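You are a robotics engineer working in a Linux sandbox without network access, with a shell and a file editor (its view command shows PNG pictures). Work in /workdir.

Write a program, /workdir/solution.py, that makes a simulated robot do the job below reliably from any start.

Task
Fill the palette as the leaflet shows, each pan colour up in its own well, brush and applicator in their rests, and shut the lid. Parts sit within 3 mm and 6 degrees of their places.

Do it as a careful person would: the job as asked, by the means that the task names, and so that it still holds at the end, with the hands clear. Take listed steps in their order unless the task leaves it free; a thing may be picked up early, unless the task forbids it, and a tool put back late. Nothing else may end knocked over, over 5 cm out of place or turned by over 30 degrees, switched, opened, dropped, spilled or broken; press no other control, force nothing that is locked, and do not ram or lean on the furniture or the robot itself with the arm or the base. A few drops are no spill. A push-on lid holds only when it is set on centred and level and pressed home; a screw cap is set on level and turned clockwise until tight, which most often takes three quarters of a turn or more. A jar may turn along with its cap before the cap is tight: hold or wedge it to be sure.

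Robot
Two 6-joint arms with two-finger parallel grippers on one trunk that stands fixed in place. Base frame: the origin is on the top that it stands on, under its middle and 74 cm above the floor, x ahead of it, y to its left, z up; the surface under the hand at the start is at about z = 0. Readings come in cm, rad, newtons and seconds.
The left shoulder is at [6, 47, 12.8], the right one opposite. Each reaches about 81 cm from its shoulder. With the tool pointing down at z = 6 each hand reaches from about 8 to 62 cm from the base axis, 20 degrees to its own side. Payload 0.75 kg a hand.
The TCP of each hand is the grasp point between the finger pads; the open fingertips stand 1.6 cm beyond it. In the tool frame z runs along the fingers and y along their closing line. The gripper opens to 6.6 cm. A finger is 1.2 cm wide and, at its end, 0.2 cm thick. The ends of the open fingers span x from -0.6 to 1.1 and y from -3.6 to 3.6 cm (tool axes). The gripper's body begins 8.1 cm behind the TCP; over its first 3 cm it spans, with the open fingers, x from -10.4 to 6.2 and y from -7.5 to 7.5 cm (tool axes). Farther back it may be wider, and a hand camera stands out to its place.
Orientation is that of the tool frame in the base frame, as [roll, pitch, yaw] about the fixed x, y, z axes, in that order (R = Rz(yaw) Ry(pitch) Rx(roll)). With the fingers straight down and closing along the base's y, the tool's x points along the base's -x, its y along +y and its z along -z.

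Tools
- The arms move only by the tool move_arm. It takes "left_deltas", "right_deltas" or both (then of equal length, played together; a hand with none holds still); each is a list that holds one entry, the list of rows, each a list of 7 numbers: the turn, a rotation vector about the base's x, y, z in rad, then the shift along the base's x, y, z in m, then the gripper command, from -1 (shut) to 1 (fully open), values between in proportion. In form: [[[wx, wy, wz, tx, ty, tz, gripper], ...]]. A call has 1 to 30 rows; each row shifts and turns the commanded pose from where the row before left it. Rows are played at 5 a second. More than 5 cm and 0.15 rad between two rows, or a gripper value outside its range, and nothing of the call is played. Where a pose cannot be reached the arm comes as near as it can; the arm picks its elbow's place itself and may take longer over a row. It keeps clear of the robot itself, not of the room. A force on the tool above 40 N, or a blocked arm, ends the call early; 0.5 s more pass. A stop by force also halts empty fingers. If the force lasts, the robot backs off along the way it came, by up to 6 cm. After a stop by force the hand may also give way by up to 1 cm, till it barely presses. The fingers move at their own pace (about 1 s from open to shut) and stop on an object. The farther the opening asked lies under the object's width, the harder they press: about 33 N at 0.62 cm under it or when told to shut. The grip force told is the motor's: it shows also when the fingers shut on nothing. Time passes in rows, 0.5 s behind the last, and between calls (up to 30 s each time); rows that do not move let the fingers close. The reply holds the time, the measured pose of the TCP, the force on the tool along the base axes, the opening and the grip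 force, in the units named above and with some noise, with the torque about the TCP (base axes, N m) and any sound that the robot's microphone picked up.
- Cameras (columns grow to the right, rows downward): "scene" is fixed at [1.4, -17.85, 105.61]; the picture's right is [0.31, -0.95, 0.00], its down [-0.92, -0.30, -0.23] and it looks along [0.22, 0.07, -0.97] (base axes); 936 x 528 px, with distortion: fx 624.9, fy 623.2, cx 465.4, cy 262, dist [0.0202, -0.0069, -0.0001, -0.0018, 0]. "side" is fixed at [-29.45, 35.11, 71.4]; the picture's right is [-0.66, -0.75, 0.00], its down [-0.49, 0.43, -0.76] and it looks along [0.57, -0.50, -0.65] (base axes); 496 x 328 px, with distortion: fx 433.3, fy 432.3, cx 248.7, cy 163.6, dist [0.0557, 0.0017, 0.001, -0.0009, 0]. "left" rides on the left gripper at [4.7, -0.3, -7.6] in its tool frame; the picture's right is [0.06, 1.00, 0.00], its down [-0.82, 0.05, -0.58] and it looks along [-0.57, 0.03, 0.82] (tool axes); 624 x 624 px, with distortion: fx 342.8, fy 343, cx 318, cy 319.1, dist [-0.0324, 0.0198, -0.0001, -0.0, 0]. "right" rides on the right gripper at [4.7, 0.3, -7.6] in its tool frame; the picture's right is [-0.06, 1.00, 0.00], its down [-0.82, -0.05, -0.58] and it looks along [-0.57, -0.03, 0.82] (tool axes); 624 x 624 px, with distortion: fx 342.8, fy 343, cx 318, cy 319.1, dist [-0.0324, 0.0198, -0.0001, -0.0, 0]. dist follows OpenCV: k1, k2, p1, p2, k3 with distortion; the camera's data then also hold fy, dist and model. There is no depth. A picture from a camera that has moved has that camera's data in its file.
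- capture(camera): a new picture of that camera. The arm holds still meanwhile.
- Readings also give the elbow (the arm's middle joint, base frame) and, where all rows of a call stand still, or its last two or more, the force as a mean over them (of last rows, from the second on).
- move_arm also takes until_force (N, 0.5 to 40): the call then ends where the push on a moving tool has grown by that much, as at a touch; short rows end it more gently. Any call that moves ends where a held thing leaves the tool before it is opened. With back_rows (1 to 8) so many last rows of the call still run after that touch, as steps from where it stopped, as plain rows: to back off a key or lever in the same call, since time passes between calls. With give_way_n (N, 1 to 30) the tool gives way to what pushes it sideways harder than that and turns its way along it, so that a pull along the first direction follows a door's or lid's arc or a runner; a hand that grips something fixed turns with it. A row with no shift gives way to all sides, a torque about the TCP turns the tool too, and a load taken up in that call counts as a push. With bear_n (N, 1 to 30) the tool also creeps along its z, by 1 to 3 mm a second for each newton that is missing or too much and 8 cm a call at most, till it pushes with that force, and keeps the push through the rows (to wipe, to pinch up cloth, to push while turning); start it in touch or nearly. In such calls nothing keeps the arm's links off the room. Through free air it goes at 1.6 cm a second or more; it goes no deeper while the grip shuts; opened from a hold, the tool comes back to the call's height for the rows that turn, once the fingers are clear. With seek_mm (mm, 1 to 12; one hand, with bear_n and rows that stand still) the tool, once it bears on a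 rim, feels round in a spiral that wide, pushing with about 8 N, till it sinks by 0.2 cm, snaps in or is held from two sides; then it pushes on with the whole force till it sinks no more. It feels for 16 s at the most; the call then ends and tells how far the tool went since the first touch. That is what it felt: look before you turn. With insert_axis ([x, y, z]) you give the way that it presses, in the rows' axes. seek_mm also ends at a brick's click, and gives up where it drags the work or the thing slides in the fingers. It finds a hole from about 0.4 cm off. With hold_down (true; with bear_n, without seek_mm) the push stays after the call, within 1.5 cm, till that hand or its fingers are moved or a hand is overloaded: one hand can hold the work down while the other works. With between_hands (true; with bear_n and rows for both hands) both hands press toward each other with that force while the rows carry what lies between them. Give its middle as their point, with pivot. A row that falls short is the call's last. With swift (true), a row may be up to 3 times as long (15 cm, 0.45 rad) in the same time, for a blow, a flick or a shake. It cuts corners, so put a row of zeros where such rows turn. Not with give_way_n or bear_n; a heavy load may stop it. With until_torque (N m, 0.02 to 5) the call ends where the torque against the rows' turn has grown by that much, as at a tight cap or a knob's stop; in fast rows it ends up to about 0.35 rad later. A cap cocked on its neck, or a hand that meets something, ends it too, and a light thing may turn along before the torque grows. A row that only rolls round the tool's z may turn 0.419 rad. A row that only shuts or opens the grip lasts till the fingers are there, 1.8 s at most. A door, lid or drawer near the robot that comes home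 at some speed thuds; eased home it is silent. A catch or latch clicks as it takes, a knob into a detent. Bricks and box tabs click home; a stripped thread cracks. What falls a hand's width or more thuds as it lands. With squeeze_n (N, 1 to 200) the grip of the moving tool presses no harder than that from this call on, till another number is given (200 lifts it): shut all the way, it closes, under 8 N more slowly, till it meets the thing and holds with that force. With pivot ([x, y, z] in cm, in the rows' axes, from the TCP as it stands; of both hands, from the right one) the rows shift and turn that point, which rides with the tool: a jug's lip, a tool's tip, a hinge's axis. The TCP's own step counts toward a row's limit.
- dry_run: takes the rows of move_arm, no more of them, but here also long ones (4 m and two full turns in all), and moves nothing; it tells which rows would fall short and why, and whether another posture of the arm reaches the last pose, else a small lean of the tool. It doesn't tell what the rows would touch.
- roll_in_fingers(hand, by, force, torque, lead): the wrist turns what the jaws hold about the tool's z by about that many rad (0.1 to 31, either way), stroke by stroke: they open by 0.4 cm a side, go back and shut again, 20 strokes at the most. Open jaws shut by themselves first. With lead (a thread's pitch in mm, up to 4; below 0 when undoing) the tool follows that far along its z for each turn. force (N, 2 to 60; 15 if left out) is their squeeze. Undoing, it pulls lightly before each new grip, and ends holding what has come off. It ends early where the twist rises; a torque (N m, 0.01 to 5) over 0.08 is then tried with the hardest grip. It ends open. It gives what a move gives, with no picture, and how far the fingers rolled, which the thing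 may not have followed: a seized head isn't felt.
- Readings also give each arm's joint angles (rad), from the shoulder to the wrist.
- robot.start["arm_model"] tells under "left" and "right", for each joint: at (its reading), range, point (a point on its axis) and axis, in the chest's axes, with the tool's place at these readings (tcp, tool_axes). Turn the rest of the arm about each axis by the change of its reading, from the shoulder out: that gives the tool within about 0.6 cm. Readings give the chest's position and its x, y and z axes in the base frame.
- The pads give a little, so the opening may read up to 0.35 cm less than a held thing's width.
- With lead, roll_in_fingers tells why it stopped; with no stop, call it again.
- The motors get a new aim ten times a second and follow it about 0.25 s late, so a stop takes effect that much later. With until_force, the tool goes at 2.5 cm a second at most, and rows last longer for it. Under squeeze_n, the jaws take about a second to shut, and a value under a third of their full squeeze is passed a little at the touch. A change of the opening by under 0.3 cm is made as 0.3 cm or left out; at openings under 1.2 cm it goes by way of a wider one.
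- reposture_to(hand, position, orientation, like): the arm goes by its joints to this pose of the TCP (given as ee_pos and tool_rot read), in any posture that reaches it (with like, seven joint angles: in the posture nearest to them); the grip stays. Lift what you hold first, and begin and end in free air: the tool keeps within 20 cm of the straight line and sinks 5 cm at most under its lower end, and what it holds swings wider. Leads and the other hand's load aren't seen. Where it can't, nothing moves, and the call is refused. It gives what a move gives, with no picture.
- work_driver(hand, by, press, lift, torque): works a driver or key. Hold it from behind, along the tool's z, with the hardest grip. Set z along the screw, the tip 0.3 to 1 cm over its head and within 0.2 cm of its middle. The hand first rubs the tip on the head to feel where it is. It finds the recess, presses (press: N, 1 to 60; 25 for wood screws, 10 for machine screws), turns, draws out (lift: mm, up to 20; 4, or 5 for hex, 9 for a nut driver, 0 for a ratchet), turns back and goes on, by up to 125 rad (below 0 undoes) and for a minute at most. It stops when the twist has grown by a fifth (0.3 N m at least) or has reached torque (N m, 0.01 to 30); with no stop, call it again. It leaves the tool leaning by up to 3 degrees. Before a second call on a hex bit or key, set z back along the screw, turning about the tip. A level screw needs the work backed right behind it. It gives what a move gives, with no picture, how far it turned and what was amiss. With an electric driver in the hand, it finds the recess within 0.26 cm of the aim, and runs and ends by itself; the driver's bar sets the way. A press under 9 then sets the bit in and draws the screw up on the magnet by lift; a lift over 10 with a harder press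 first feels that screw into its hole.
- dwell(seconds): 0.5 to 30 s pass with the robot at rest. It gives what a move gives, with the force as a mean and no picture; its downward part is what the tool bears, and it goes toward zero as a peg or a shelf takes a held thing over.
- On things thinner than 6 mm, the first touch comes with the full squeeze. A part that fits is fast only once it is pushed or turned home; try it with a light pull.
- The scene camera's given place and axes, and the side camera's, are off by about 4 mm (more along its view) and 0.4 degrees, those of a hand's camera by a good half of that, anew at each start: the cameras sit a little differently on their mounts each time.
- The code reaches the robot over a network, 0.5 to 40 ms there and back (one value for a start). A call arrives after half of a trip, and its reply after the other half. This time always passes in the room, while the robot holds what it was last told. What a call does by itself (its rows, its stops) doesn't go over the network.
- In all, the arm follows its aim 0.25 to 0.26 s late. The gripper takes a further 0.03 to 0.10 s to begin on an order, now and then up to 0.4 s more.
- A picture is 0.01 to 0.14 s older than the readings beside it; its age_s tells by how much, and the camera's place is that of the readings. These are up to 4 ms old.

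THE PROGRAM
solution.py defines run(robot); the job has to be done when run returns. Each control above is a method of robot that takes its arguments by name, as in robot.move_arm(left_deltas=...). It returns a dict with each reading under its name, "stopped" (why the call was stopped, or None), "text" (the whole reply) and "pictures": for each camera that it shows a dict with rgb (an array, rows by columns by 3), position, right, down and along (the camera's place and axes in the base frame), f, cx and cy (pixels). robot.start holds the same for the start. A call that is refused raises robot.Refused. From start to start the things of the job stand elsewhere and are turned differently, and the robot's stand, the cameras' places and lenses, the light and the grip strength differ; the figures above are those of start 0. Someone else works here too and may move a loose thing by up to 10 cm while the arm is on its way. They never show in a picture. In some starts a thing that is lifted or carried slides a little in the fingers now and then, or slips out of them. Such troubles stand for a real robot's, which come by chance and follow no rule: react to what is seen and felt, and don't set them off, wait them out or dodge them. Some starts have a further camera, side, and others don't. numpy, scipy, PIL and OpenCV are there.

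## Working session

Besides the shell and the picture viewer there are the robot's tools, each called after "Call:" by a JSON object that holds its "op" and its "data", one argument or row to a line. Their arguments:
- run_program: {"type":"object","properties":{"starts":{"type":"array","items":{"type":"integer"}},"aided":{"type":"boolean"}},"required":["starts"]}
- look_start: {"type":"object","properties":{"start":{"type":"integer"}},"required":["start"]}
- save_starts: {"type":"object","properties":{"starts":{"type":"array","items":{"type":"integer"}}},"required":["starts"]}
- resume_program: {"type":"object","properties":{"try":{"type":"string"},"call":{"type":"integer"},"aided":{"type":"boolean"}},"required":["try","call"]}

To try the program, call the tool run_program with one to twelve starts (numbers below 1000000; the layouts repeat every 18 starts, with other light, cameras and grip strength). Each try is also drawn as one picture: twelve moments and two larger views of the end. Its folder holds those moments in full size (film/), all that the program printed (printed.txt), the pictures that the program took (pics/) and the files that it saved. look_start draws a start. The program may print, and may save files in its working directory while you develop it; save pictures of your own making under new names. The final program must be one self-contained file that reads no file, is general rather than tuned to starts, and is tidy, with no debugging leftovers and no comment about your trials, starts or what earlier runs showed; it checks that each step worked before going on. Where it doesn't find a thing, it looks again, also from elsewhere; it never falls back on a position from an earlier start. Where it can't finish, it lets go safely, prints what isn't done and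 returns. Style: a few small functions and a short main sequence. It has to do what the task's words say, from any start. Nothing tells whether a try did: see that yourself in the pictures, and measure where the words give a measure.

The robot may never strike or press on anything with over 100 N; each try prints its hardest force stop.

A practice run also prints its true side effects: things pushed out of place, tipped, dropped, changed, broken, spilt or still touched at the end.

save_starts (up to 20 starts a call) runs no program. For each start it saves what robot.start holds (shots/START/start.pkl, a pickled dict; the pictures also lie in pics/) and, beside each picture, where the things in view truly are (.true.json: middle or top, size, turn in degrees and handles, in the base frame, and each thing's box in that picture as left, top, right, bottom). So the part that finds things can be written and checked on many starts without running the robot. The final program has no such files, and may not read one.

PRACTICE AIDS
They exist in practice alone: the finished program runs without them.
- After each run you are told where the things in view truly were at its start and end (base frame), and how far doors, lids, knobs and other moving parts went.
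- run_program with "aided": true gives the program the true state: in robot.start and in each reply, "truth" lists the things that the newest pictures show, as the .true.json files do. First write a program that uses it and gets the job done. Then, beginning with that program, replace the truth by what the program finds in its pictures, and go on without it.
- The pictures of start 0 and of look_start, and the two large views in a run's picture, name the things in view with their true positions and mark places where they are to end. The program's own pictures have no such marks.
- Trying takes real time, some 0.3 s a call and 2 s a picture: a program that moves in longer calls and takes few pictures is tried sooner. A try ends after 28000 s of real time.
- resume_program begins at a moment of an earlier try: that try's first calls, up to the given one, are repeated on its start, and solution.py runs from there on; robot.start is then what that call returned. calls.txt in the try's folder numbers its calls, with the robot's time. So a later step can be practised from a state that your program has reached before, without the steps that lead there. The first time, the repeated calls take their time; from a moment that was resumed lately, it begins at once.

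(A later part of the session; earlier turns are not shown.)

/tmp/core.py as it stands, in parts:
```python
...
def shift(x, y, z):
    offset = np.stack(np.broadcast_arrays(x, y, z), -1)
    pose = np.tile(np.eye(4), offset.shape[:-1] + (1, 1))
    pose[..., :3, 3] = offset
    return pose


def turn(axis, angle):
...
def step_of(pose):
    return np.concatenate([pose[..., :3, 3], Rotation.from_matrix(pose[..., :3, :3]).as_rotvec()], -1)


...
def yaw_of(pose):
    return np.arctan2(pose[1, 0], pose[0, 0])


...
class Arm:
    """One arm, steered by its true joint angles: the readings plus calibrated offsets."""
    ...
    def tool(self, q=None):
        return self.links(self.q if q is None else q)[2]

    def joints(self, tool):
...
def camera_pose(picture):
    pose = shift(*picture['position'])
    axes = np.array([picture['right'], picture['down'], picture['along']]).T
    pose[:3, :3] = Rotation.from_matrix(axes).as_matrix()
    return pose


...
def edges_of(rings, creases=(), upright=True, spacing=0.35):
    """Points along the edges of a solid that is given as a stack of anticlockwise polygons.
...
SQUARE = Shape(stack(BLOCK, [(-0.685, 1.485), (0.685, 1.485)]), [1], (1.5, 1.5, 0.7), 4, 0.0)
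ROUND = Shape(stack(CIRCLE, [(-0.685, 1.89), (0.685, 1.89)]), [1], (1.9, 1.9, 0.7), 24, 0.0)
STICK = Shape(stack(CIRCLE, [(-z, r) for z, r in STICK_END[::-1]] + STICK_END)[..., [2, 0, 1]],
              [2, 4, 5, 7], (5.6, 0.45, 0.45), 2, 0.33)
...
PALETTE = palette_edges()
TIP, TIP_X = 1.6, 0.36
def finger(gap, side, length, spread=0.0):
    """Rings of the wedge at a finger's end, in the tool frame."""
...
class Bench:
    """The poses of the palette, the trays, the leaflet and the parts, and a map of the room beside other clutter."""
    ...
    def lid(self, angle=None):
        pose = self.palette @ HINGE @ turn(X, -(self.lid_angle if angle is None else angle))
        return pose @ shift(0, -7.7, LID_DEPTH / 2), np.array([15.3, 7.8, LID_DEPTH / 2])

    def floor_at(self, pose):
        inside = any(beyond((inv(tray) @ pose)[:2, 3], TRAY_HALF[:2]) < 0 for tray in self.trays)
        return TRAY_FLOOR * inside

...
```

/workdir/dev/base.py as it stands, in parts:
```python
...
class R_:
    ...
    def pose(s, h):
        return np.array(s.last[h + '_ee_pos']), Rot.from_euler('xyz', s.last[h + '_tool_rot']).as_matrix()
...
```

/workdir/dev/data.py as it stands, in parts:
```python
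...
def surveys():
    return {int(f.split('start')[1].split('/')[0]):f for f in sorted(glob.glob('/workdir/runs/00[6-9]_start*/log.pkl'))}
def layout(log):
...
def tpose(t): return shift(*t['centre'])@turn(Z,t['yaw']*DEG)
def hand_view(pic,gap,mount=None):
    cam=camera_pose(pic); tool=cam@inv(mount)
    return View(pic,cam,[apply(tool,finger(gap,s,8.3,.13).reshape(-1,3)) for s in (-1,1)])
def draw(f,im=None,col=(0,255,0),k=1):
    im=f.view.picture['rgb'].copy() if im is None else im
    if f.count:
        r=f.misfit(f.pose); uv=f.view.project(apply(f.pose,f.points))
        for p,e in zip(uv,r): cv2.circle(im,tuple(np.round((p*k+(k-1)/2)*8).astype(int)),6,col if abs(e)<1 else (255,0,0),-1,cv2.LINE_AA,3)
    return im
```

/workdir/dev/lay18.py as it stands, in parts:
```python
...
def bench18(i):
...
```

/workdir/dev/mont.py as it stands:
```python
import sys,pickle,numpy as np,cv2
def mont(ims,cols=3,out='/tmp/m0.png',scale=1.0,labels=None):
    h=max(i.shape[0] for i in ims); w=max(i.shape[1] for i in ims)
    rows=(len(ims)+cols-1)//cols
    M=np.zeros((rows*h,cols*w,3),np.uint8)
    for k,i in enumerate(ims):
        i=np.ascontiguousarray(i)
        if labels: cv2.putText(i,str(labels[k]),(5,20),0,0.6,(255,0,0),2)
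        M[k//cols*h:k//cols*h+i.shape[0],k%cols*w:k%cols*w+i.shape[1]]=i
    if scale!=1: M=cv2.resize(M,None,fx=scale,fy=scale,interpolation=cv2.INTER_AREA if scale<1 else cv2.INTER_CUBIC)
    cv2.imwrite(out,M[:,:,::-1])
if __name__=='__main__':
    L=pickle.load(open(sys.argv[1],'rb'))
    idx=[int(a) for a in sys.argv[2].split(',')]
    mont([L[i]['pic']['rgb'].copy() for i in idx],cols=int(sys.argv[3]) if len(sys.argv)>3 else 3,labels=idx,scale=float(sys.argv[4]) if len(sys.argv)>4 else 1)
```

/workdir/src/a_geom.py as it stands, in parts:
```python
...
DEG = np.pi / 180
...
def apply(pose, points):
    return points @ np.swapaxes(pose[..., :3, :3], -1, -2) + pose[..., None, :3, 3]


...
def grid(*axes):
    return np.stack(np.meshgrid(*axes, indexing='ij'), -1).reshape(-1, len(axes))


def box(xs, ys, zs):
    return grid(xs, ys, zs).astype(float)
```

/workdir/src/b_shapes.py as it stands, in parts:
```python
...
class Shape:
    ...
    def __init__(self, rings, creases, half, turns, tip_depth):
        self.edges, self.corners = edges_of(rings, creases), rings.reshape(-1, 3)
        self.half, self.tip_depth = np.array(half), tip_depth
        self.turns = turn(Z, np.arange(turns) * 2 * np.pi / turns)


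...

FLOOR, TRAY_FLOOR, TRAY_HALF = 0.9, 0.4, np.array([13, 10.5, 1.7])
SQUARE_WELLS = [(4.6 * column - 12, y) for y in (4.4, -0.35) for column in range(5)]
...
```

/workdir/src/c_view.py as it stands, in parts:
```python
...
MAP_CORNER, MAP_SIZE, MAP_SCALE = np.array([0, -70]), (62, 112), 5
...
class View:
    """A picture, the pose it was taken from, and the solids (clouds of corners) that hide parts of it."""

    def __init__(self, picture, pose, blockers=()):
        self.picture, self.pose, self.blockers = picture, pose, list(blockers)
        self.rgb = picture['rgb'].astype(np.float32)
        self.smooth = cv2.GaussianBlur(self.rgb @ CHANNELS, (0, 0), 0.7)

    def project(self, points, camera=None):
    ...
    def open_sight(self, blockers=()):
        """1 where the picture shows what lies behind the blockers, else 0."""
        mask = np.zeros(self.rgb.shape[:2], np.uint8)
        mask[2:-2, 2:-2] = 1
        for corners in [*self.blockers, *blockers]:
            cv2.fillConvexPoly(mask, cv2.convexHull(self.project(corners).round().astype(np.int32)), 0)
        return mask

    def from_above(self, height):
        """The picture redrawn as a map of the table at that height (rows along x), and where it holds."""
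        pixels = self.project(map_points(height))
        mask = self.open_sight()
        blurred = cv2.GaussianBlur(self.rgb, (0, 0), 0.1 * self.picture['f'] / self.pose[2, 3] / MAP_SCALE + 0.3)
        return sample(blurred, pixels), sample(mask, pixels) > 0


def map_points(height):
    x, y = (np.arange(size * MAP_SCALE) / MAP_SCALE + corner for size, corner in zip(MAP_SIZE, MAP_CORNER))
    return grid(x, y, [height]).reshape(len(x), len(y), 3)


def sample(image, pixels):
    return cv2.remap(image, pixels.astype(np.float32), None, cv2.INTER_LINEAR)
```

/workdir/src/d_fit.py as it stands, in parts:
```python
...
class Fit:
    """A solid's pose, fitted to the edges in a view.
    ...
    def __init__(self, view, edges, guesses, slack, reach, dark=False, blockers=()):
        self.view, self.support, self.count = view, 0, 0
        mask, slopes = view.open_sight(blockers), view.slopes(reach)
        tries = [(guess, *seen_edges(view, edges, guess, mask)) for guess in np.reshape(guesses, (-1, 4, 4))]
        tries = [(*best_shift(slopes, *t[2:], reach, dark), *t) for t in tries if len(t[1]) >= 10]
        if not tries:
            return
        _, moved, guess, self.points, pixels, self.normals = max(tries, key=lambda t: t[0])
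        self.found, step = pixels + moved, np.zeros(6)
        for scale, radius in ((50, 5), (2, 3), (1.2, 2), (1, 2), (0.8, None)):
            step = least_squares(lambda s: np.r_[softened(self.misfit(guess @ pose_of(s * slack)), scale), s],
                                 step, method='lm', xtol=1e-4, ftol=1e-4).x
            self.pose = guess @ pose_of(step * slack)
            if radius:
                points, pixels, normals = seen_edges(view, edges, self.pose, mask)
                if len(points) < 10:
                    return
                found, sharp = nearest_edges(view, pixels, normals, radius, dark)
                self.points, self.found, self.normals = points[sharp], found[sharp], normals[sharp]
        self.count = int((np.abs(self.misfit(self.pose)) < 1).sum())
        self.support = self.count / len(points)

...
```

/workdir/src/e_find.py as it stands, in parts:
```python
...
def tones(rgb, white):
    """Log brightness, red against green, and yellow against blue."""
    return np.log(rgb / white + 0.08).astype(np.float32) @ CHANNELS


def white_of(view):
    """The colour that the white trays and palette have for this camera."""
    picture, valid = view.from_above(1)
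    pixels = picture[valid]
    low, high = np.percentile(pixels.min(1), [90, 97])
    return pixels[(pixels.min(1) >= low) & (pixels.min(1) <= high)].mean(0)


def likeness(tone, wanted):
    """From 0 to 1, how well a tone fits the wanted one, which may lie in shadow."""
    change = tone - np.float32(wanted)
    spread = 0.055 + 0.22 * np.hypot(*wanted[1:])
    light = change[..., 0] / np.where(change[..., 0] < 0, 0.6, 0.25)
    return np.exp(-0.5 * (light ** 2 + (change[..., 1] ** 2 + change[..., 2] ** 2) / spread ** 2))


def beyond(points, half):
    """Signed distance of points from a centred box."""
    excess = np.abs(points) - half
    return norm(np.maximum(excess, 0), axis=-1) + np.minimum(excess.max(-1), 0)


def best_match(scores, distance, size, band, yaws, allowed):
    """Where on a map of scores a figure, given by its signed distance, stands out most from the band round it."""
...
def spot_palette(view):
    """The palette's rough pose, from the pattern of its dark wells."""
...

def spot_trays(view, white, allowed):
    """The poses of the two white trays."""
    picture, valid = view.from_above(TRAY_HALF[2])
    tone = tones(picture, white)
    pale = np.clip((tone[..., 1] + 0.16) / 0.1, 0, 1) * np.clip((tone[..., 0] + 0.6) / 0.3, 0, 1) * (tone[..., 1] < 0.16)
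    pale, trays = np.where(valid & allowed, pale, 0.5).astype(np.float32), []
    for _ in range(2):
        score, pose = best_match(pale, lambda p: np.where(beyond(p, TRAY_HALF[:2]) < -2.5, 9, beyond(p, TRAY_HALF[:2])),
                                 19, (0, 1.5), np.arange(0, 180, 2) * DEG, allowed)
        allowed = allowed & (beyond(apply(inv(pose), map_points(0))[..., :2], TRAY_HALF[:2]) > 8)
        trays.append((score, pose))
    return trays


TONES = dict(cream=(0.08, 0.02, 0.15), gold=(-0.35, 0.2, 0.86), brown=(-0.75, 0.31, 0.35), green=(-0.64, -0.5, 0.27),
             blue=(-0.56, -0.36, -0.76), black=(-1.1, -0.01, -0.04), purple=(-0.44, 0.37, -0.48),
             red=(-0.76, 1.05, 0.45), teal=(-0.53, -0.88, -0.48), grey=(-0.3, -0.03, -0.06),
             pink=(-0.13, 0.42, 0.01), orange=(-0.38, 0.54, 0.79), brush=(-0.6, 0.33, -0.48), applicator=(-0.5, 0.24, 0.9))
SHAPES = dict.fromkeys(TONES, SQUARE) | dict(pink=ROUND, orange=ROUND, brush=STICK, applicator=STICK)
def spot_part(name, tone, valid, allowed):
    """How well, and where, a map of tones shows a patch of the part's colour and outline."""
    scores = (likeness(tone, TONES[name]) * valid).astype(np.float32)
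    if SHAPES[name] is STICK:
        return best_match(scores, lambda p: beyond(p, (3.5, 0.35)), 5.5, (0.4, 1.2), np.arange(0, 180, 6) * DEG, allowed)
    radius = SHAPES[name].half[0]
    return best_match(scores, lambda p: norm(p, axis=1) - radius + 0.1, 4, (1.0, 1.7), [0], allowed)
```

View /tmp/m0.png

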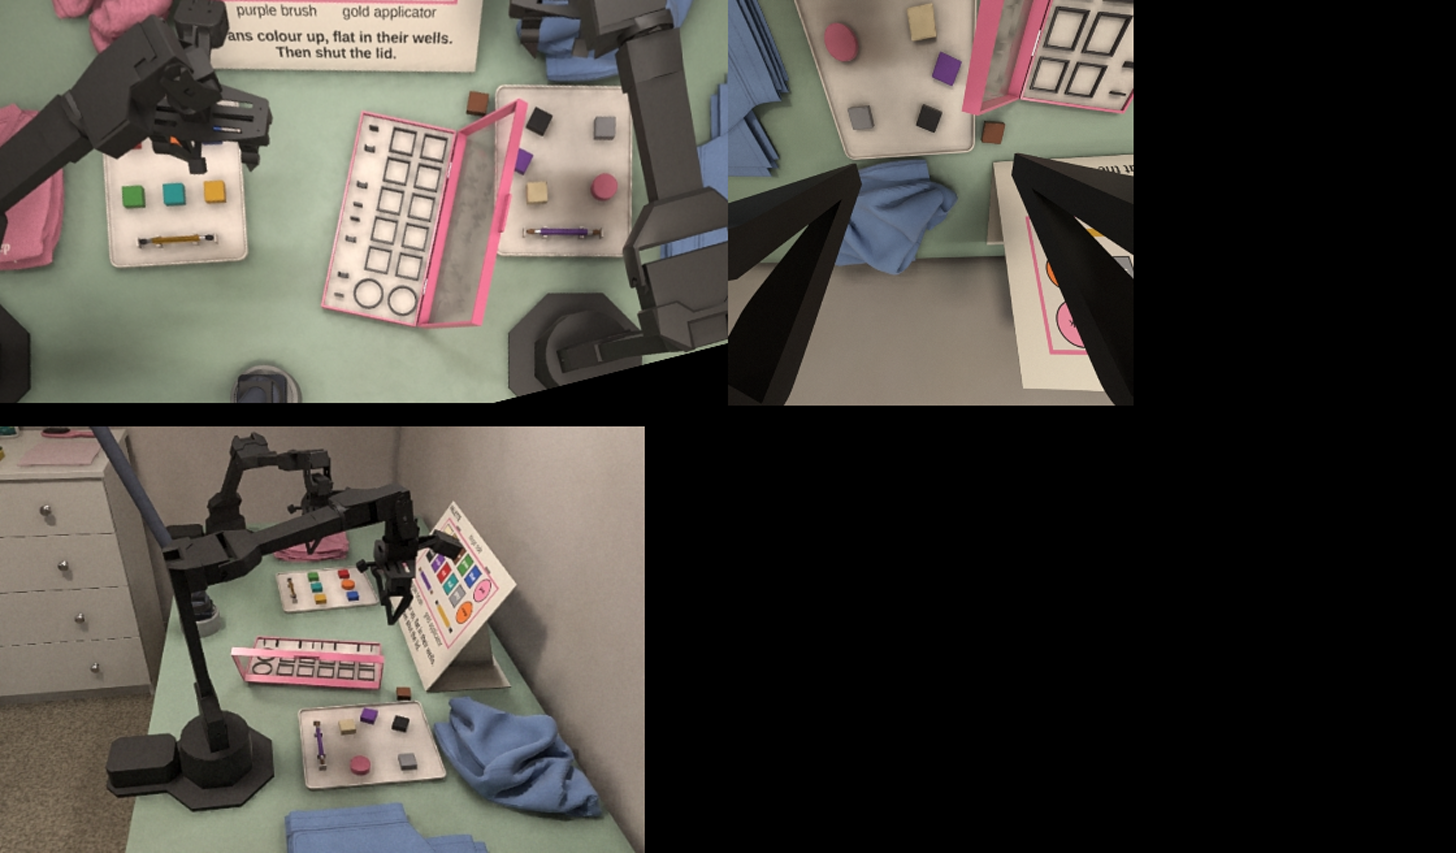

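```bash
cd /workdir; python - <<'E'
import re
s=open('src/e_find.py').read()
a=s.index('def spot_trays'); b=s.index('TONES = dict')
s=s[:a]+'''def spot_trays(pale, allowed):
    """The poses of the two trays, from the pale rims that a map shows."""
    def from_rim(points):
        away = beyond(points, TRAY_HALF[:2])
        return np.where(away < -2.5, 9, away)
    trays = []
    for _ in range(2):
        trays.append(best_match(pale, from_rim, 19, (0, 1.5), np.arange(0, 180, 2) * DEG, allowed)[1])
        allowed = allowed & (map_distance(trays[-1], TRAY_HALF) > 8)
    return trays


def map_distance(pose, half):
    """How far each point of the map lies outside the footprint of a level box."""
    return beyond(apply(inv(pose), map_points(0))[..., :2], half[:2])


def map_table(view, palette, solids):
    """The trays, and for each point of the map the room to the nearest clutter. The solids are no clutter."""
    picture, valid = view.from_above(1)
    tone, away = tones(picture, view.white), map_distance(palette, PALETTE_HALF)
    table = np.median(tone[valid & (away > 1) & (away < 8)], 0)
    change = tone - table
    pale = np.clip(1 - norm(tone[..., 1:], axis=-1) / norm(table[1:]), 0, 0.5) + np.clip(2 * change[..., 0], 0, 0.5)
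    known = valid & ~view.from_above(1, solids)[1]
    trays = spot_trays(np.where(valid & ~known, pale, 0.4).astype(np.float32), away > 8)
    for tray in trays:
        known |= map_distance(tray, TRAY_HALF) < 1.5
    bare = valid & (norm(change[..., 1:], axis=-1) < 0.09) & (np.abs(change[..., 0] + 0.15) < 0.45)
    disc = cv2.getStructuringElement(cv2.MORPH_ELLIPSE, (6 * MAP_SCALE + 1,) * 2)
    free = cv2.morphologyEx(cv2.medianBlur((bare | known).astype(np.uint8), 9), cv2.MORPH_CLOSE, disc)
    return trays, cv2.distanceTransform(free, cv2.DIST_L2, 5) / MAP_SCALE


'''+s[b:]
s=s.replace("0.6, 0.25)","0.6, 0.35)")
s=s.rstrip('\n')+'''


def colour_of(view, shape, pose, mask):
    """The name of the colour that a part of this shape and pose shows on top."""
    pixels = view.project(apply(pose, grid(*[np.linspace(-0.6, 0.6, 7)] * 2, [1]) * shape.half))[None]
    shown = sample(mask, pixels) > 0
    if shown.any():
        tone = np.median(tones(sample(view.rgb, pixels)[shown], view.white), 0)
        return min((name for name in TONES if SHAPES[name] is shape), key=lambda name: unlikeness(tone, TONES[name]))


def fit_part(view, part, guesses, slack, reach, blockers=()):
    """The part's pose within reach (cm) of the guesses, or None if its outline and colour are not seen there."""
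    distance = norm(np.reshape(guesses, (-1, 4, 4))[0, :3, 3] - view.pose[:3, 3])
    fit = Fit(view, part.shape.edges, guesses, slack, int(reach * view.picture['f'] / distance) + 2, False, blockers)
    if fit.support > 0.55 and fit.count > 15 and colour_of(view, part.shape, fit.pose, fit.mask) == part.name:
        return fit


def spots_of(view, part, allowed):
    """Places on the map where a view shows the part's colour and outline, the likeliest first."""
    picture, valid = view.from_above(2 * part.shape.half[2] + TRAY_FLOOR)
    tone = tones(picture, view.white)
    for _ in range(3):
        score, spot = spot_part(part.name, tone, valid, allowed & valid)
        if score < 0.15:
            return
        yield spot
        allowed = allowed & (map_distance(spot, part.shape.half) > 1)
'''+'\n\n'
s=s.replace('''def likeness(tone, wanted):
    """From 0 to 1, how well a tone fits the wanted one, which may lie in shadow."""''','''def unlikeness(tone, wanted):
    """The squared distance of a tone from the wanted one, which may lie in shadow."""''')
s=s.replace("return np.exp(-0.5 * (light ** 2 + (change[..., 1] ** 2 + change[..., 2] ** 2) / spread ** 2))","return light ** 2 + (change[..., 1] ** 2 + change[..., 2] ** 2) / spread ** 2")
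s=s.replace("(likeness(tone, TONES[name]) * valid)","(np.exp(-0.5 * unlikeness(tone, TONES[name])) * valid)")
open('src/e_find.py','w').write(s)
s=open('src/c_view.py').read()
s=s.replace('''def __init__(self, picture, pose, blockers=()):
        self.picture, self.pose, self.blockers = picture, pose, list(blockers)''','''def __init__(self, picture, pose, blockers=(), white=None):
        self.picture, self.pose, self.blockers, self.white = picture, pose, list(blockers), white''')
s=s.replace("def from_above(self, height):","def from_above(self, height, blockers=()):").replace("mask = self.open_sight()","mask = self.open_sight(blockers)")
open('src/c_view.py','w').write(s)
s=open('src/d_fit.py').read()
s=s.replace('''        self.view, self.support, self.count = view, 0, 0
        mask, slopes = view.open_sight(blockers), view.slopes(reach)
''','''        mask, slopes = view.open_sight(blockers), view.slopes(reach)
        self.view, self.mask, self.support, self.count = view, mask, 0, 0
''')
open('src/d_fit.py','w').write(s)
s=open('src/b_shapes.py').read()
s=s.replace("FLOOR, TRAY_FLOOR, TRAY_HALF = 0.9, 0.4, np.array([13, 10.5, 1.7])","FLOOR, PALETTE_HALF = 0.9, np.array([15.2, 7.4, 1.3])\nTRAY_FLOOR, TRAY_HALF = 0.4, np.array([13, 10.5, 1.7])")
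open('src/b_shapes.py','w').write(s)
s=open('src/a_geom.py').read()
s=s.replace('''def box(xs, ys, zs):
    return grid(xs, ys, zs).astype(float)''','''def corners_of(pose, half):
    return apply(pose, grid(*[(-1, 1)] * 3) * half)''')
open('src/a_geom.py','w').write(s)
E
cat > /tmp/v.py <<'E'
from lay18 import *
from mont import mont
S=surveys(); ims=[]
for n,f in S.items():
    log=pickle.load(open(f,'rb'))[0]; lay=layout(log)
    v=View(log[0]['pic'],camera_pose(log[0]['pic'])); v.white=white_of(v)
    b=Bench(); b.palette=spot_palette(v)[1]
    trays,room=map_table(v,b.palette,[corners_of(b.palette,PALETTE_HALF+1.5),corners_of(b.lid()[0],b.lid()[1]+1.5)])
    m=v.from_above(1)[0].astype(np.uint8); m[room==0]=m[room==0]//2+np.uint8([100,0,0])
    for t in trays: m[np.abs(map_distance(t,TRAY_HALF))<.2]=(0,0,255)
    ims.append(np.ascontiguousarray(m[::-1,::-1]))
mont(ims,cols=3,labels=list(S),scale=.8)
E
time dev/pd /tmp/v.py
```

```text
real	1m16.365s
user	1m16.104s
sys	0m0.243s
```

View /tmp/m0.png

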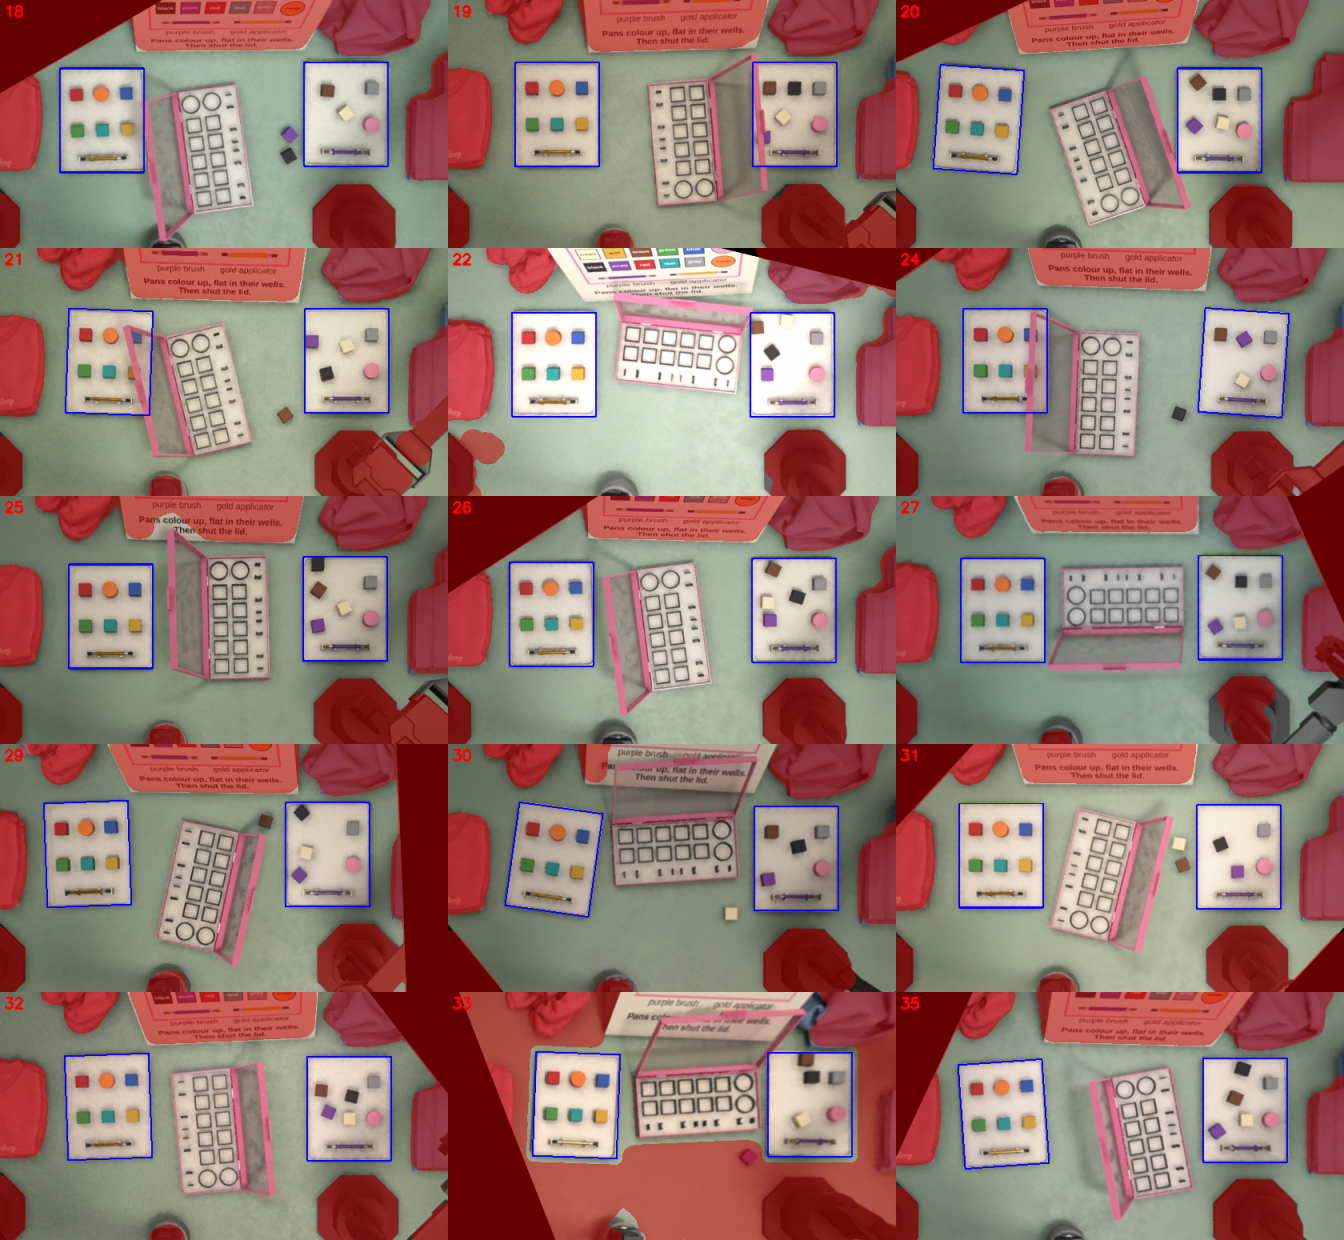

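```bash
cd /workdir; python - <<'E'
s=open('src/e_find.py').read()
s=s.replace('''    tone, away = tones(picture, view.white), map_distance(palette, PALETTE_HALF)
    table = np.median(tone[valid & (away > 1) & (away < 8)], 0)
''','''    tone = tones(picture, view.white)
    table = np.median(tone[map_distance(palette @ shift(0, -10, 0), (15, 1.5)) < 0], 0)
''').replace(".astype(np.float32), away > 8)",".astype(np.float32), map_distance(palette, PALETTE_HALF) > 8)")
s=s.replace('''def spots_of(view, part, allowed):''','''def spots_of(view, part, allowed, blockers):''').replace("view.from_above(2 * part.shape.half[2] + TRAY_FLOOR)","view.from_above(2 * part.shape.half[2] + TRAY_FLOOR, blockers)")
open('src/e_find.py','w').write(s)
E
cat > /tmp/v.py <<'E'
from lay18 import *
from mont import mont
import time
S=surveys()
def fit_fingers(pic,mount,gap):
    edges=np.vstack([edges_of(finger(gap,s,3.1),spacing=.1) for s in (-1,1)]); edges=edges[edges[:,0,2]>TIP-3]
    d=np.arange(-.45,.61,.15)
    f=Fit(View(pic,mount),edges,shift(-.42*d,0,d),[.2,.2,.2,.004,.004,.004],20,True)
    return inv(f.pose)@mount,f.support
def solve(seen):
    def res(v):
        pal=shift(v[6],v[7],0)@turn(Z,v[8])
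        return np.concatenate([step_of(inv(pal)@arm.tool(q+v[:6])@rel)/[.1,.1,.1,.003,.003,.003] for q,rel in seen]+[v[:6]/(np.array([.4,.4,.5,2,2,2])*DEG)])
    p=arm.tool(seen[0][0])@seen[0][1]
    r=least_squares(res,np.r_[np.zeros(6),p[:2,3],yaw_of(p)],loss='soft_l1',f_scale=2); return r.x,r.fun
cal={}
for n,f in S.items():
    log,moves,mounts=pickle.load(open(f,'rb')); lay=layout(log)
    arm=Arm(Rb,'right'); pal=tpose(lay['palette'])@shift(0,0,-1.2)
    views=[r for r in log if r['tag']=='palette']
    mount,sup=fit_fingers(views[0]['pic'],mounts['right'],6.6)
    seen=[]
    for r in views:
        read=camera_pose(r['pic'])@inv(mounts['right']); cam=read@mount
        v=View(r['pic'],cam,[apply(read,finger(6.6,s,8.3,.13).reshape(-1,3)) for s in (-1,1)])
        ft=Fit(v,PALETTE,pal@turn(Z,np.arange(-6,7,3)*DEG),[2,2,1,.07,.07,.07],45,True)
        seen.append((arm.joints(read),inv(read)@ft.pose))
        if r is views[0]: white=white_of(v)
    x,fun=solve(seen); cal[n]=(x[:6],mount,white)
    print(n,np.degrees(x[:6]).round(1),'pal err',x[6:8]-pal[:2,3],round(np.degrees((x[8]-yaw_of(pal)+np.pi)%(2*np.pi)-np.pi),1),'max res',np.abs(fun[:-6]).reshape(-1,6).max(0).round(1),white.round())
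pickle.dump(cal,open('/tmp/cal.pkl','wb'))
E
time dev/pd /tmp/v.py
```

```text
18 [ 0.  -6.9  8.5 -1.2 -0.8 -2.4] pal err [-2.37 -3.29] -0.5 max res [  9.2 143.5   6.6  21.1   2.4   1.3] [199. 192. 181.]
19 [ 0.  -5.   5.6 -0.7  0.6 -2.5] pal err [-2.2  -2.08] 0.1 max res [  5.4 111.9   7.4  12.5   2.7   2.1] [234. 210. 186.]
20 [ -0.  -13.6  16.2   0.9  -4.4   0.9] pal err [-3.63 -7.01] 2.5 max res [ 24.3 124.1  17.8   2.2   3.5   3.9] [187. 176. 163.]
21 [ 0.  -0.   0.4  0.9 -0.2 -1. ] pal err [-0.27  0.3 ] -0.5 max res [1.  1.3 0.8 3.3 0.8 0.7] [228. 206. 176.]
22 [ 0.  -0.2  0.2  3.9  0.4 -3. ] pal err [-1.12  0.78] 2.0 max res [0.4 0.9 2.1 0.5 2.4 0.2] [222. 209. 199.]
24 [-0.   0.   0.3  1.9 -2.4  1.6] pal err [0.36 0.56] -0.2 max res [0.8 0.9 0.7 2.  0.3 0.9] [187. 174. 161.]
25 [ 0.  -0.1  0.1 -0.3 -0.2  1.5] pal err [ 0.24 -0.07] -0.7 max res [1.  0.8 0.6 3.1 1.8 1.4] [221. 211. 193.]
26 [-0.  -0.1  0.5  1.   1.3  2.3] pal err [-0.81  0.32] -0.6 max res [1.2 1.  0.6 3.  0.5 0.7] [215. 205. 190.]
27 [-0.  -0.1  0.2  1.  -0.4 -2.2] pal err [-0.46  0.27] 0.8 max res [0.7 0.6 1.  1.7 1.6 0.2] [193. 193. 183.]
29 [ 0.  -0.2  0.2  0.8  2.   2.6] pal err [-0.87  0.21] -1.0 max res [2.  0.8 0.4 3.9 2.3 3.4] [200. 191. 171.]
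30 [ 0.   0.2  0.4 -2.3  0.1  0.4] pal err [ 0.15 -0.72] -1.1 max res [0.7 0.7 0.3 0.5 1.3 0.9] [248. 237. 215.]
31 [-0.   0.3  0.1 -1.3 -2.7  2.2] pal err [ 1.21 -0.12] -0.3 max res [0.5 1.3 0.5 3.6 2.2 1.1] [226. 218. 205.]
32 [ 0.  -0.1  0.4 -0.3  1.4  0.9] pal err [-0.61  0.06] -0.7 max res [1.1 0.3 0.4 4.9 0.9 1.7] [208. 193. 178.]
33 [-0.   0.2  0.1  2.   0.5 -0.4] pal err [-0.52  0.27] 0.7 max res [0.3 0.4 0.1 0.3 1.8 0.2] [224. 207. 189.]
35 [-0.  -0.1  0.3 -0.1  0.4  0.2] pal err [-0.06  0.06] -0.2 max res [0.6 0.7 0.9 3.1 0.7 0.3] [190. 179. 166.]
real	0m35.651s
user	0m35.305s
sys	0m0.327s
```

```bash
cd /workdir; cat > /tmp/v2.py <<'E'
from lay18 import *
S=surveys()
for n in (18,19,20,21):
    log,moves,mounts=pickle.load(open(S[n],'rb'))
    print(n,[(r['tag'],[t['centre'][:2] for t in r['truth'] if t['name'].endswith('palette')]) for r in log][:7])
E
dev/pd /tmp/v2.py; grep -n -i "moved\|someone\|push" runs/006_start18/printed.txt runs/006_start18/calls.txt | head
```

```text
18 [('parked', [[25.5, -12.2]]), ('parked', [[25.5, -12.2]]), ('leaflet', [[25.5, -12.2]]), ('palette', [[25.5, -12.2]]), ('palette', [[25.5, -12.2]]), ('palette', [[25.5, -12.2]]), ('tray', [[25.5, -12.2]])]
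19 [('parked', [[26.4, -16.6]]), ('parked', [[26.4, -16.6]]), ('leaflet', [[26.4, -16.6]]), ('palette', [[26.4, -16.6]]), ('palette', [[26.4, -16.6]]), ('palette', [[26.4, -16.6]]), ('tray', [[26.4, -16.6]])]
20 [('parked', [[23.2, -8.6]]), ('parked', [[23.2, -8.6]]), ('leaflet', [[23.2, -8.6]]), ('palette', [[23.2, -8.6]]), ('palette', [[23.2, -8.6]]), ('palette', [[23.2, -8.6]]), ('tray', [[23.2, -8.6]])]
21 [('parked', [[26.2, -10.1]]), ('parked', [[26.2, -10.1]]), ('leaflet', [[26.2, -10.1]]), ('palette', [[26.2, -10.1]]), ('palette', [[26.2, -10.1]]), ('palette', [[26.2, -10.1]]), ('tray', [[26.2, -10.1]])]
```

```bash
cd /workdir; cat > /tmp/v2.py <<'E'
from lay18 import *
from mont import mont
S=surveys(); ims=[]
for n in (18,20):
    log,moves,mounts=pickle.load(open(S[n],'rb')); lay=layout(log); pal=tpose(lay['palette'])@shift(0,0,-1.2)
    for r in log[3:6]:
        v=hand_view(r['pic'],6.6,mounts['right'])
        ft=Fit(v,PALETTE,pal@turn(Z,np.arange(-6,7,3)*DEG),[2,2,1,.07,.07,.07],45,True)
        print(n,round(ft.support,2),ft.count,step_of(inv(pal)@ft.pose)); ims.append(draw(ft))
mont(ims,cols=3,scale=.6)
E
dev/pd /tmp/v2.py; diff <(sed -n '/^def run/,$p' runs/006_start18/solution.py) <(sed -n '/^def run/,$p' runs/007_start21/solution.py)
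```

```text
18 0.8 894 [-0.68  0.75  0.43  0.03  0.01 -0.05]
18 0.8 945 [ 0.62  0.89  0.79  0.04  0.   -0.06]
18 0.74 784 [-1.33  0.89  0.23  0.02  0.02 -0.05]
20 0.84 939 [-0.3   0.85 -0.62  0.04 -0.02  0.06]
20 0.83 957 [ 0.25  0.72 -0.8   0.02 -0.01  0.06]
20 0.86 958 [-0.75  1.05 -0.55  0.04 -0.    0.06]
26c26,29
<     go(R, shift(28, -42, 22) @ DOWN); snap('right', 'tray')
---
>     P = np.array([t['centre'] for t in r['truth'] if 'pan' in t['name'] and 'tray' not in t['name']])
>     cr = P[P[:, 1] < -20].mean(0); cl = P[P[:, 1] > 0].mean(0)
>     go(R, shift(cr[0] - 5, cr[1], 22) @ DOWN); snap('right', 'tray')
>     go(R, shift(cr[0], cr[1] - 3, 22) @ turn(Z, 70 * DEG) @ DOWN); snap('right', 'tray')
28,30c31,32
<     go(L, shift(28, 15, 22) @ DOWN); snap('left', 'tray')
<     for yaw, tilt, dx in ((-70, 40, 0), (-60, 45, 4)):
<         if go(L, shift(c[0] + dx, c[1] + 6, 0) @ turn(Z, yaw * DEG) @ turn(Y, -tilt * DEG) @ shift(0, 0, 30) @ DOWN): snap('left', 'palette')
---
>     for dx, dy, yaw in ((-6, 0, 0), (-2, 7, -50), (3, 5, -100)):
>         if go(L, shift(cl[0] + dx, cl[1] + dy, 22) @ turn(Z, yaw * DEG) @ DOWN): snap('left', 'tray')
```

View /tmp/m0.png

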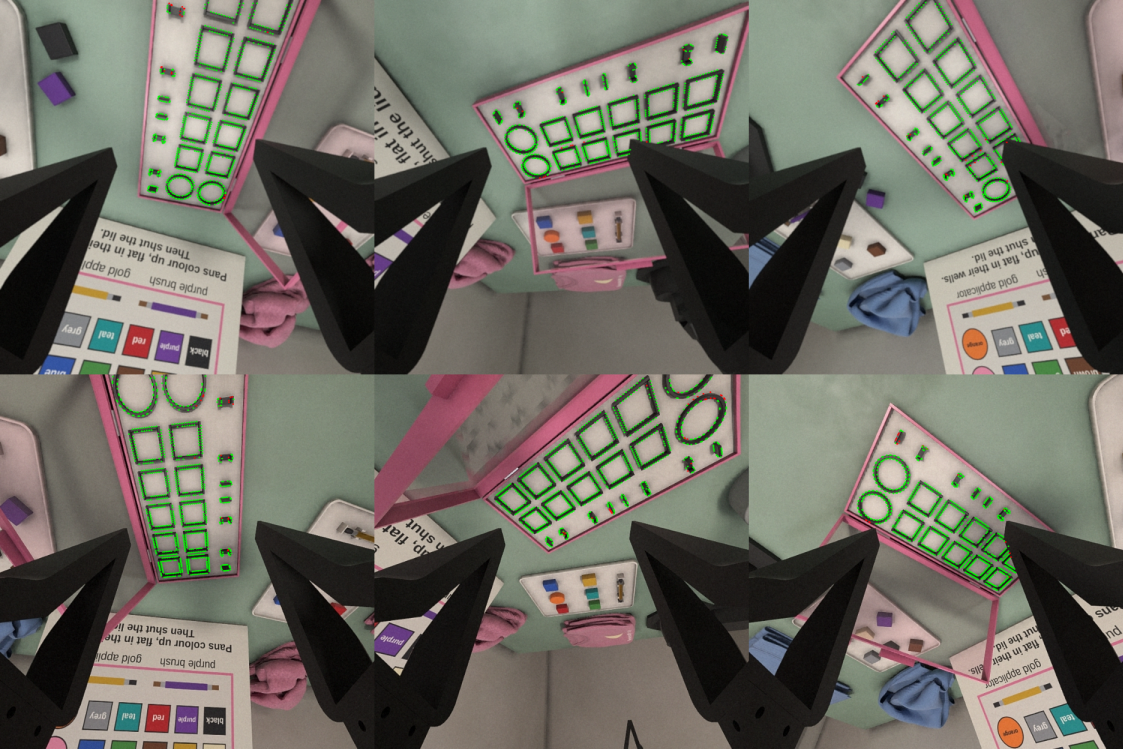

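```bash
cd /workdir; sed -i "s/views=\[r for r in log if r\['tag'\]=='palette'\]/views=[r for r in log if r['tag']=='palette' and r['cam']=='right']/" /tmp/v.py; dev/pd /tmp/v.py | head -3; cp /tmp/cal.pkl dev/cal.pkl
cat > dev/loc.py <<'E'
from lay18 import *
from mont import mont
import time
S=surveys(); cal=pickle.load(open('cal.pkl','rb'))
def find(b,v,p,allowed,loose):
    for spot in spots_of(v,p,allowed,[corners_of(b.leaflet@shift(0,-3.5,0),(22,16,.1))]):
        z=b.floor_at(spot)+p.shape.half[2]+(.55 if p.shape is STICK and b.floor_at(spot) else 0)
        yaws=np.arange(0,90,10)*DEG if p.shape is SQUARE else [0] if p.shape is ROUND else np.arange(-6,7,3)*DEG
        f=fit_part(v,p,spot@shift(0,0,z)@turn(Z,yaws),[1,1,1 if loose else .3,.05 if loose else .02,.05 if loose else .02,.15],1.0)
        if f: return f
for n in map(int,sys.argv[1:]):
    log,moves,mounts=pickle.load(open(S[n],'rb')); b=bench18(n%18); ims=[]
    for r in log:
        if r['tag']!='tray': continue
        if r['cam']=='right':
            arm=Arm(Rb,'right'); off,mount,white=cal[n]
            tool=arm.tool(arm.joints(camera_pose(r['pic'])@inv(mounts['right']))+off)
            v=View(r['pic'],tool@mount,[apply(tool,finger(6.6,s,8.3,.13).reshape(-1,3)) for s in (-1,1)],white)
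        else:
            v=hand_view(r['pic'],6.6,mounts['left']); v.white=white_of(v)
        o=f"{n}{r['cam'][0]}"; t=time.time(); mask=v.open_sight(); im=r['pic']['rgb'].copy(); errs=[]
        for p in b.parts:
            f=find(b,v,p,(b.room>0)&(norm(map_points(0)[...,:2]-v.pose[:2,3],axis=-1)<28),r['cam']=='left')
            vis=sample(mask,v.project(apply(p.pose,p.shape.corners))[None]).mean()*(norm(p.pose[:2,3]-v.pose[:2,3])<26)
            if f:
                e=f.pose[:3,3]-p.pose[:3,3]; draw(f,im)
                if norm(e)>3: o+=f' FALSE-{p.name}({f.support:.2f})'
                else: errs.append([*e,f.support,np.degrees((yaw_of(f.pose)-yaw_of(p.pose)+np.pi/4)%(np.pi/2)-np.pi/4)*(p.shape is not ROUND)])
            elif vis>.9: o+=f' miss-{p.name}'
        errs=np.array(errs).reshape(-1,5); ims.append(im)
        print(o,len(errs),'sd',errs.std(0)[[0,1,2,4]] if len(errs) else '','z',errs[:,2].mean().round(2),'minsup',errs[:,3].min(initial=1).round(2),f'{time.time()-t:.0f}s',flush=True)
mont(ims,cols=3,scale=.7)
E
(dev/pd loc.py 18 21 22 24 25 26 > /tmp/o1 2>&1 &  dev/pd loc.py 27 29 30 31 32 33 > /tmp/o2 2>&1; wait); cat /tmp/o1 /tmp/o2
```

```text
18 [ 0.   0.   0.4 -1.7  0.9 -1.5] pal err [-0.   -0.26] -1.3 max res [1.1 0.3 0.6 4.  0.3 0.5] [199. 192. 181.]
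19 [ 0.  -0.1  0.4 -1.3  1.4 -1.4] pal err [-0.43 -0.22] -1.0 max res [0.6 0.6 0.5 4.7 1.3 0.5] [234. 210. 186.]
20 [ 0.  -0.3  0.3  0.6 -1.9  3.2] pal err [0.41 0.22] 0.3 max res [1.4 2.2 0.6 3.3 1.7 0.7] [187. 176. 163.]
18r 7 sd [0.18 0.13 0.08 0.64] z -0.27 minsup 0.65 1s
18l 7 sd [0.27 0.37 0.24 1.16] z -0.42 minsup 0.72 2s
21r 7 sd [0.03 0.02 0.07 0.3 ] z -0.17 minsup 0.74 1s
21r 6 sd [0.03 0.03 0.11 0.48] z -0.17 minsup 0.77 1s
21l miss-green 6 sd [0.19 0.23 0.08 0.97] z -0.03 minsup 0.63 2s
21l FALSE-cream(0.62) FALSE-brown(0.55) 6 sd [0.19 0.28 0.09 0.99] z -0.06 minsup 0.61 2s
21l 6 sd [0.25 0.13 0.2  1.1 ] z -0.15 minsup 0.76 3s
22r 7 sd [0.15 0.2  0.07 0.93] z -0.13 minsup 0.56 1s
22r 7 sd [0.16 0.18 0.11 0.67] z -0.12 minsup 0.56 1s
22l miss-gold FALSE-grey(0.60) 6 sd [0.13 0.13 0.06 0.74] z -0.74 minsup 0.61 2s
22l FALSE-grey(0.80) 6 sd [0.09 0.19 0.16 0.75] z -0.86 minsup 0.59 2s
22l 6 sd [0.11 0.06 0.26 0.77] z -1.05 minsup 0.69 3s
24r 7 sd [0.06 0.07 0.1  2.68] z -0.12 minsup 0.62 1s
24r 6 sd [0.04 0.02 0.11 0.21] z -0.15 minsup 0.56 1s
24l 7 sd [0.05 0.05 0.23 0.8 ] z -0.42 minsup 0.59 2s
24l 7 sd [0.09 0.21 0.31 0.62] z -0.42 minsup 0.6 2s
24l 6 sd [0.03 0.04 0.27 0.45] z -0.89 minsup 0.69 3s
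25r miss-cream 6 sd [0.12 0.11 0.06 0.64] z -0.2 minsup 0.65 2s
25r FALSE-grey(0.68) 6 sd [0.08 0.09 0.05 0.41] z -0.16 minsup 0.67 2s
25l 7 sd [0.3  0.38 0.1  1.24] z -0.71 minsup 0.58 2s
25l 7 sd [0.3  0.48 0.17 1.41] z -0.62 minsup 0.57 2s
25l 6 sd [0.33 0.3  0.19 1.39] z -0.7 minsup 0.73 3s
26r 7 sd [0.08 0.08 0.08 0.3 ] z -0.15 minsup 0.58 1s
26r 7 sd [0.06 0.07 0.12 0.28] z -0.13 minsup 0.7 1s
26l 7 sd [0.1  0.11 0.26 0.73] z 0.13 minsup 0.58 2s
26l 6 sd [0.08 0.19 0.21 0.68] z 0.41 minsup 0.68 2s
26l 6 sd [0.13 0.07 0.34 0.72] z 0.17 minsup 0.71 3s
27r 7 sd [0.07 0.11 0.11 0.59] z -0.15 minsup 0.6 1s
27r 7 sd [0.08 0.09 0.12 0.41] z -0.06 minsup 0.6 1s
27l 7 sd [0.15 0.13 0.12 0.47] z -0.18 minsup 0.58 2s
27l FALSE-grey(0.59) 7 sd [0.13 0.2  0.19 0.69] z -0.29 minsup 0.6 2s
27l 6 sd [0.12 0.08 0.24 0.6 ] z -0.38 minsup 0.68 2s
29r 6 sd [0.09 0.09 0.1  0.57] z -0.11 minsup 0.74 1s
29r 7 sd [0.09 0.09 0.11 0.41] z -0.05 minsup 0.77 1s
29l miss-green 6 sd [0.12 0.09 0.4  0.3 ] z -0.61 minsup 0.56 2s
29l 6 sd [0.06 0.1  0.35 0.49] z -0.47 minsup 0.61 2s
29l miss-gold FALSE-grey(0.56) 5 sd [0.07 0.07 0.2  0.23] z -0.37 minsup 0.62 3s
30r 7 sd [0.26 0.08 0.1  0.37] z -0.17 minsup 0.68 1s
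30r 6 sd [0.09 0.07 0.12 0.33] z -0.18 minsup 0.64 1s
30l 7 sd [0.09 0.06 0.23 0.39] z -0.35 minsup 0.6 2s
30l 6 sd [0.06 0.12 0.22 0.46] z -0.0 minsup 0.6 2s
30l FALSE-grey(0.57) 6 sd [0.09 0.06 0.16 0.43] z -0.14 minsup 0.61 3s
31r 7 sd [0.1  0.06 0.1  0.7 ] z -0.16 minsup 0.6 1s
31r 7 sd [0.12 0.08 0.12 0.42] z -0.16 minsup 0.58 2s
31l 7 sd [0.09 0.08 0.2  0.38] z -0.31 minsup 0.64 2s
31l 6 sd [0.07 0.06 0.18 0.46] z -0.17 minsup 0.66 2s
31l 6 sd [0.06 0.08 0.1  0.26] z -0.25 minsup 0.72 3s
32r 7 sd [0.06 0.03 0.09 0.25] z -0.23 minsup 0.62 1s
32r 7 sd [0.03 0.03 0.1  0.49] z -0.21 minsup 0.62 2s
32l 7 sd [0.07 0.03 0.29 0.44] z -0.38 minsup 0.61 2s
32l 6 sd [0.04 0.09 0.25 0.51] z -0.03 minsup 0.6 2s
32l 6 sd [0.05 0.05 0.19 0.3 ] z -0.17 minsup 0.71 3s
33r 6 sd [0.08 0.09 0.09 0.5 ] z -0.18 minsup 0.69 2s
33r 6 sd [0.04 0.08 0.1  0.73] z -0.11 minsup 0.77 2s
33l miss-gold 6 sd [0.15 0.18 0.24 0.62] z -0.45 minsup 0.56 3s
33l FALSE-grey(0.83) 7 sd [0.13 0.18 0.17 0.64] z -0.33 minsup 0.56 2s
33l FALSE-grey(0.69) 6 sd [0.12 0.16 0.08 0.59] z -0.44 minsup 0.6 3s
```

```bash
cd /workdir; python - <<'E'
s=open('dev/loc.py').read()
s=s.replace("for n in map(int","crops=[];labs=[]\ndef crop(im,v,pose,lab):\n    c=v.project(pose[None,:3,3])[0]; crops.append(cv2.resize(cv2.getRectSubPix(im,(80,80),tuple(map(float,c))),None,fx=2.4,fy=2.4,interpolation=cv2.INTER_CUBIC)); labs.append(lab)\nfor n in map(int",1)
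s=s.replace("if norm(e)>3: o+=f' FALSE-{p.name}({f.support:.2f})'","if norm(e)>3: o+=f' FALSE-{p.name}({f.support:.2f})'; crop(draw(f),v,f.pose,'F'+p.name)")
s=s.replace("                else: errs.append","                if f.support<.6 and norm(e)<3 and r['cam']=='right': crop(draw(f),v,f.pose,f'{f.support:.2f}')\n                if norm(e)<=3: errs.append")
s=s.replace("o+=f' miss-{p.name}'","o+=f' miss-{p.name}'; crop(r['pic']['rgb'],v,p.pose,'m'+p.name)")
s=s.replace("mont(ims,cols=3,scale=.7)","mont(crops,cols=7,labels=labs)")
open('dev/loc.py','w').write(s)
E
dev/pd loc.py 21 22 24 25 29 33 >/dev/null
```

```text
(no output)
```

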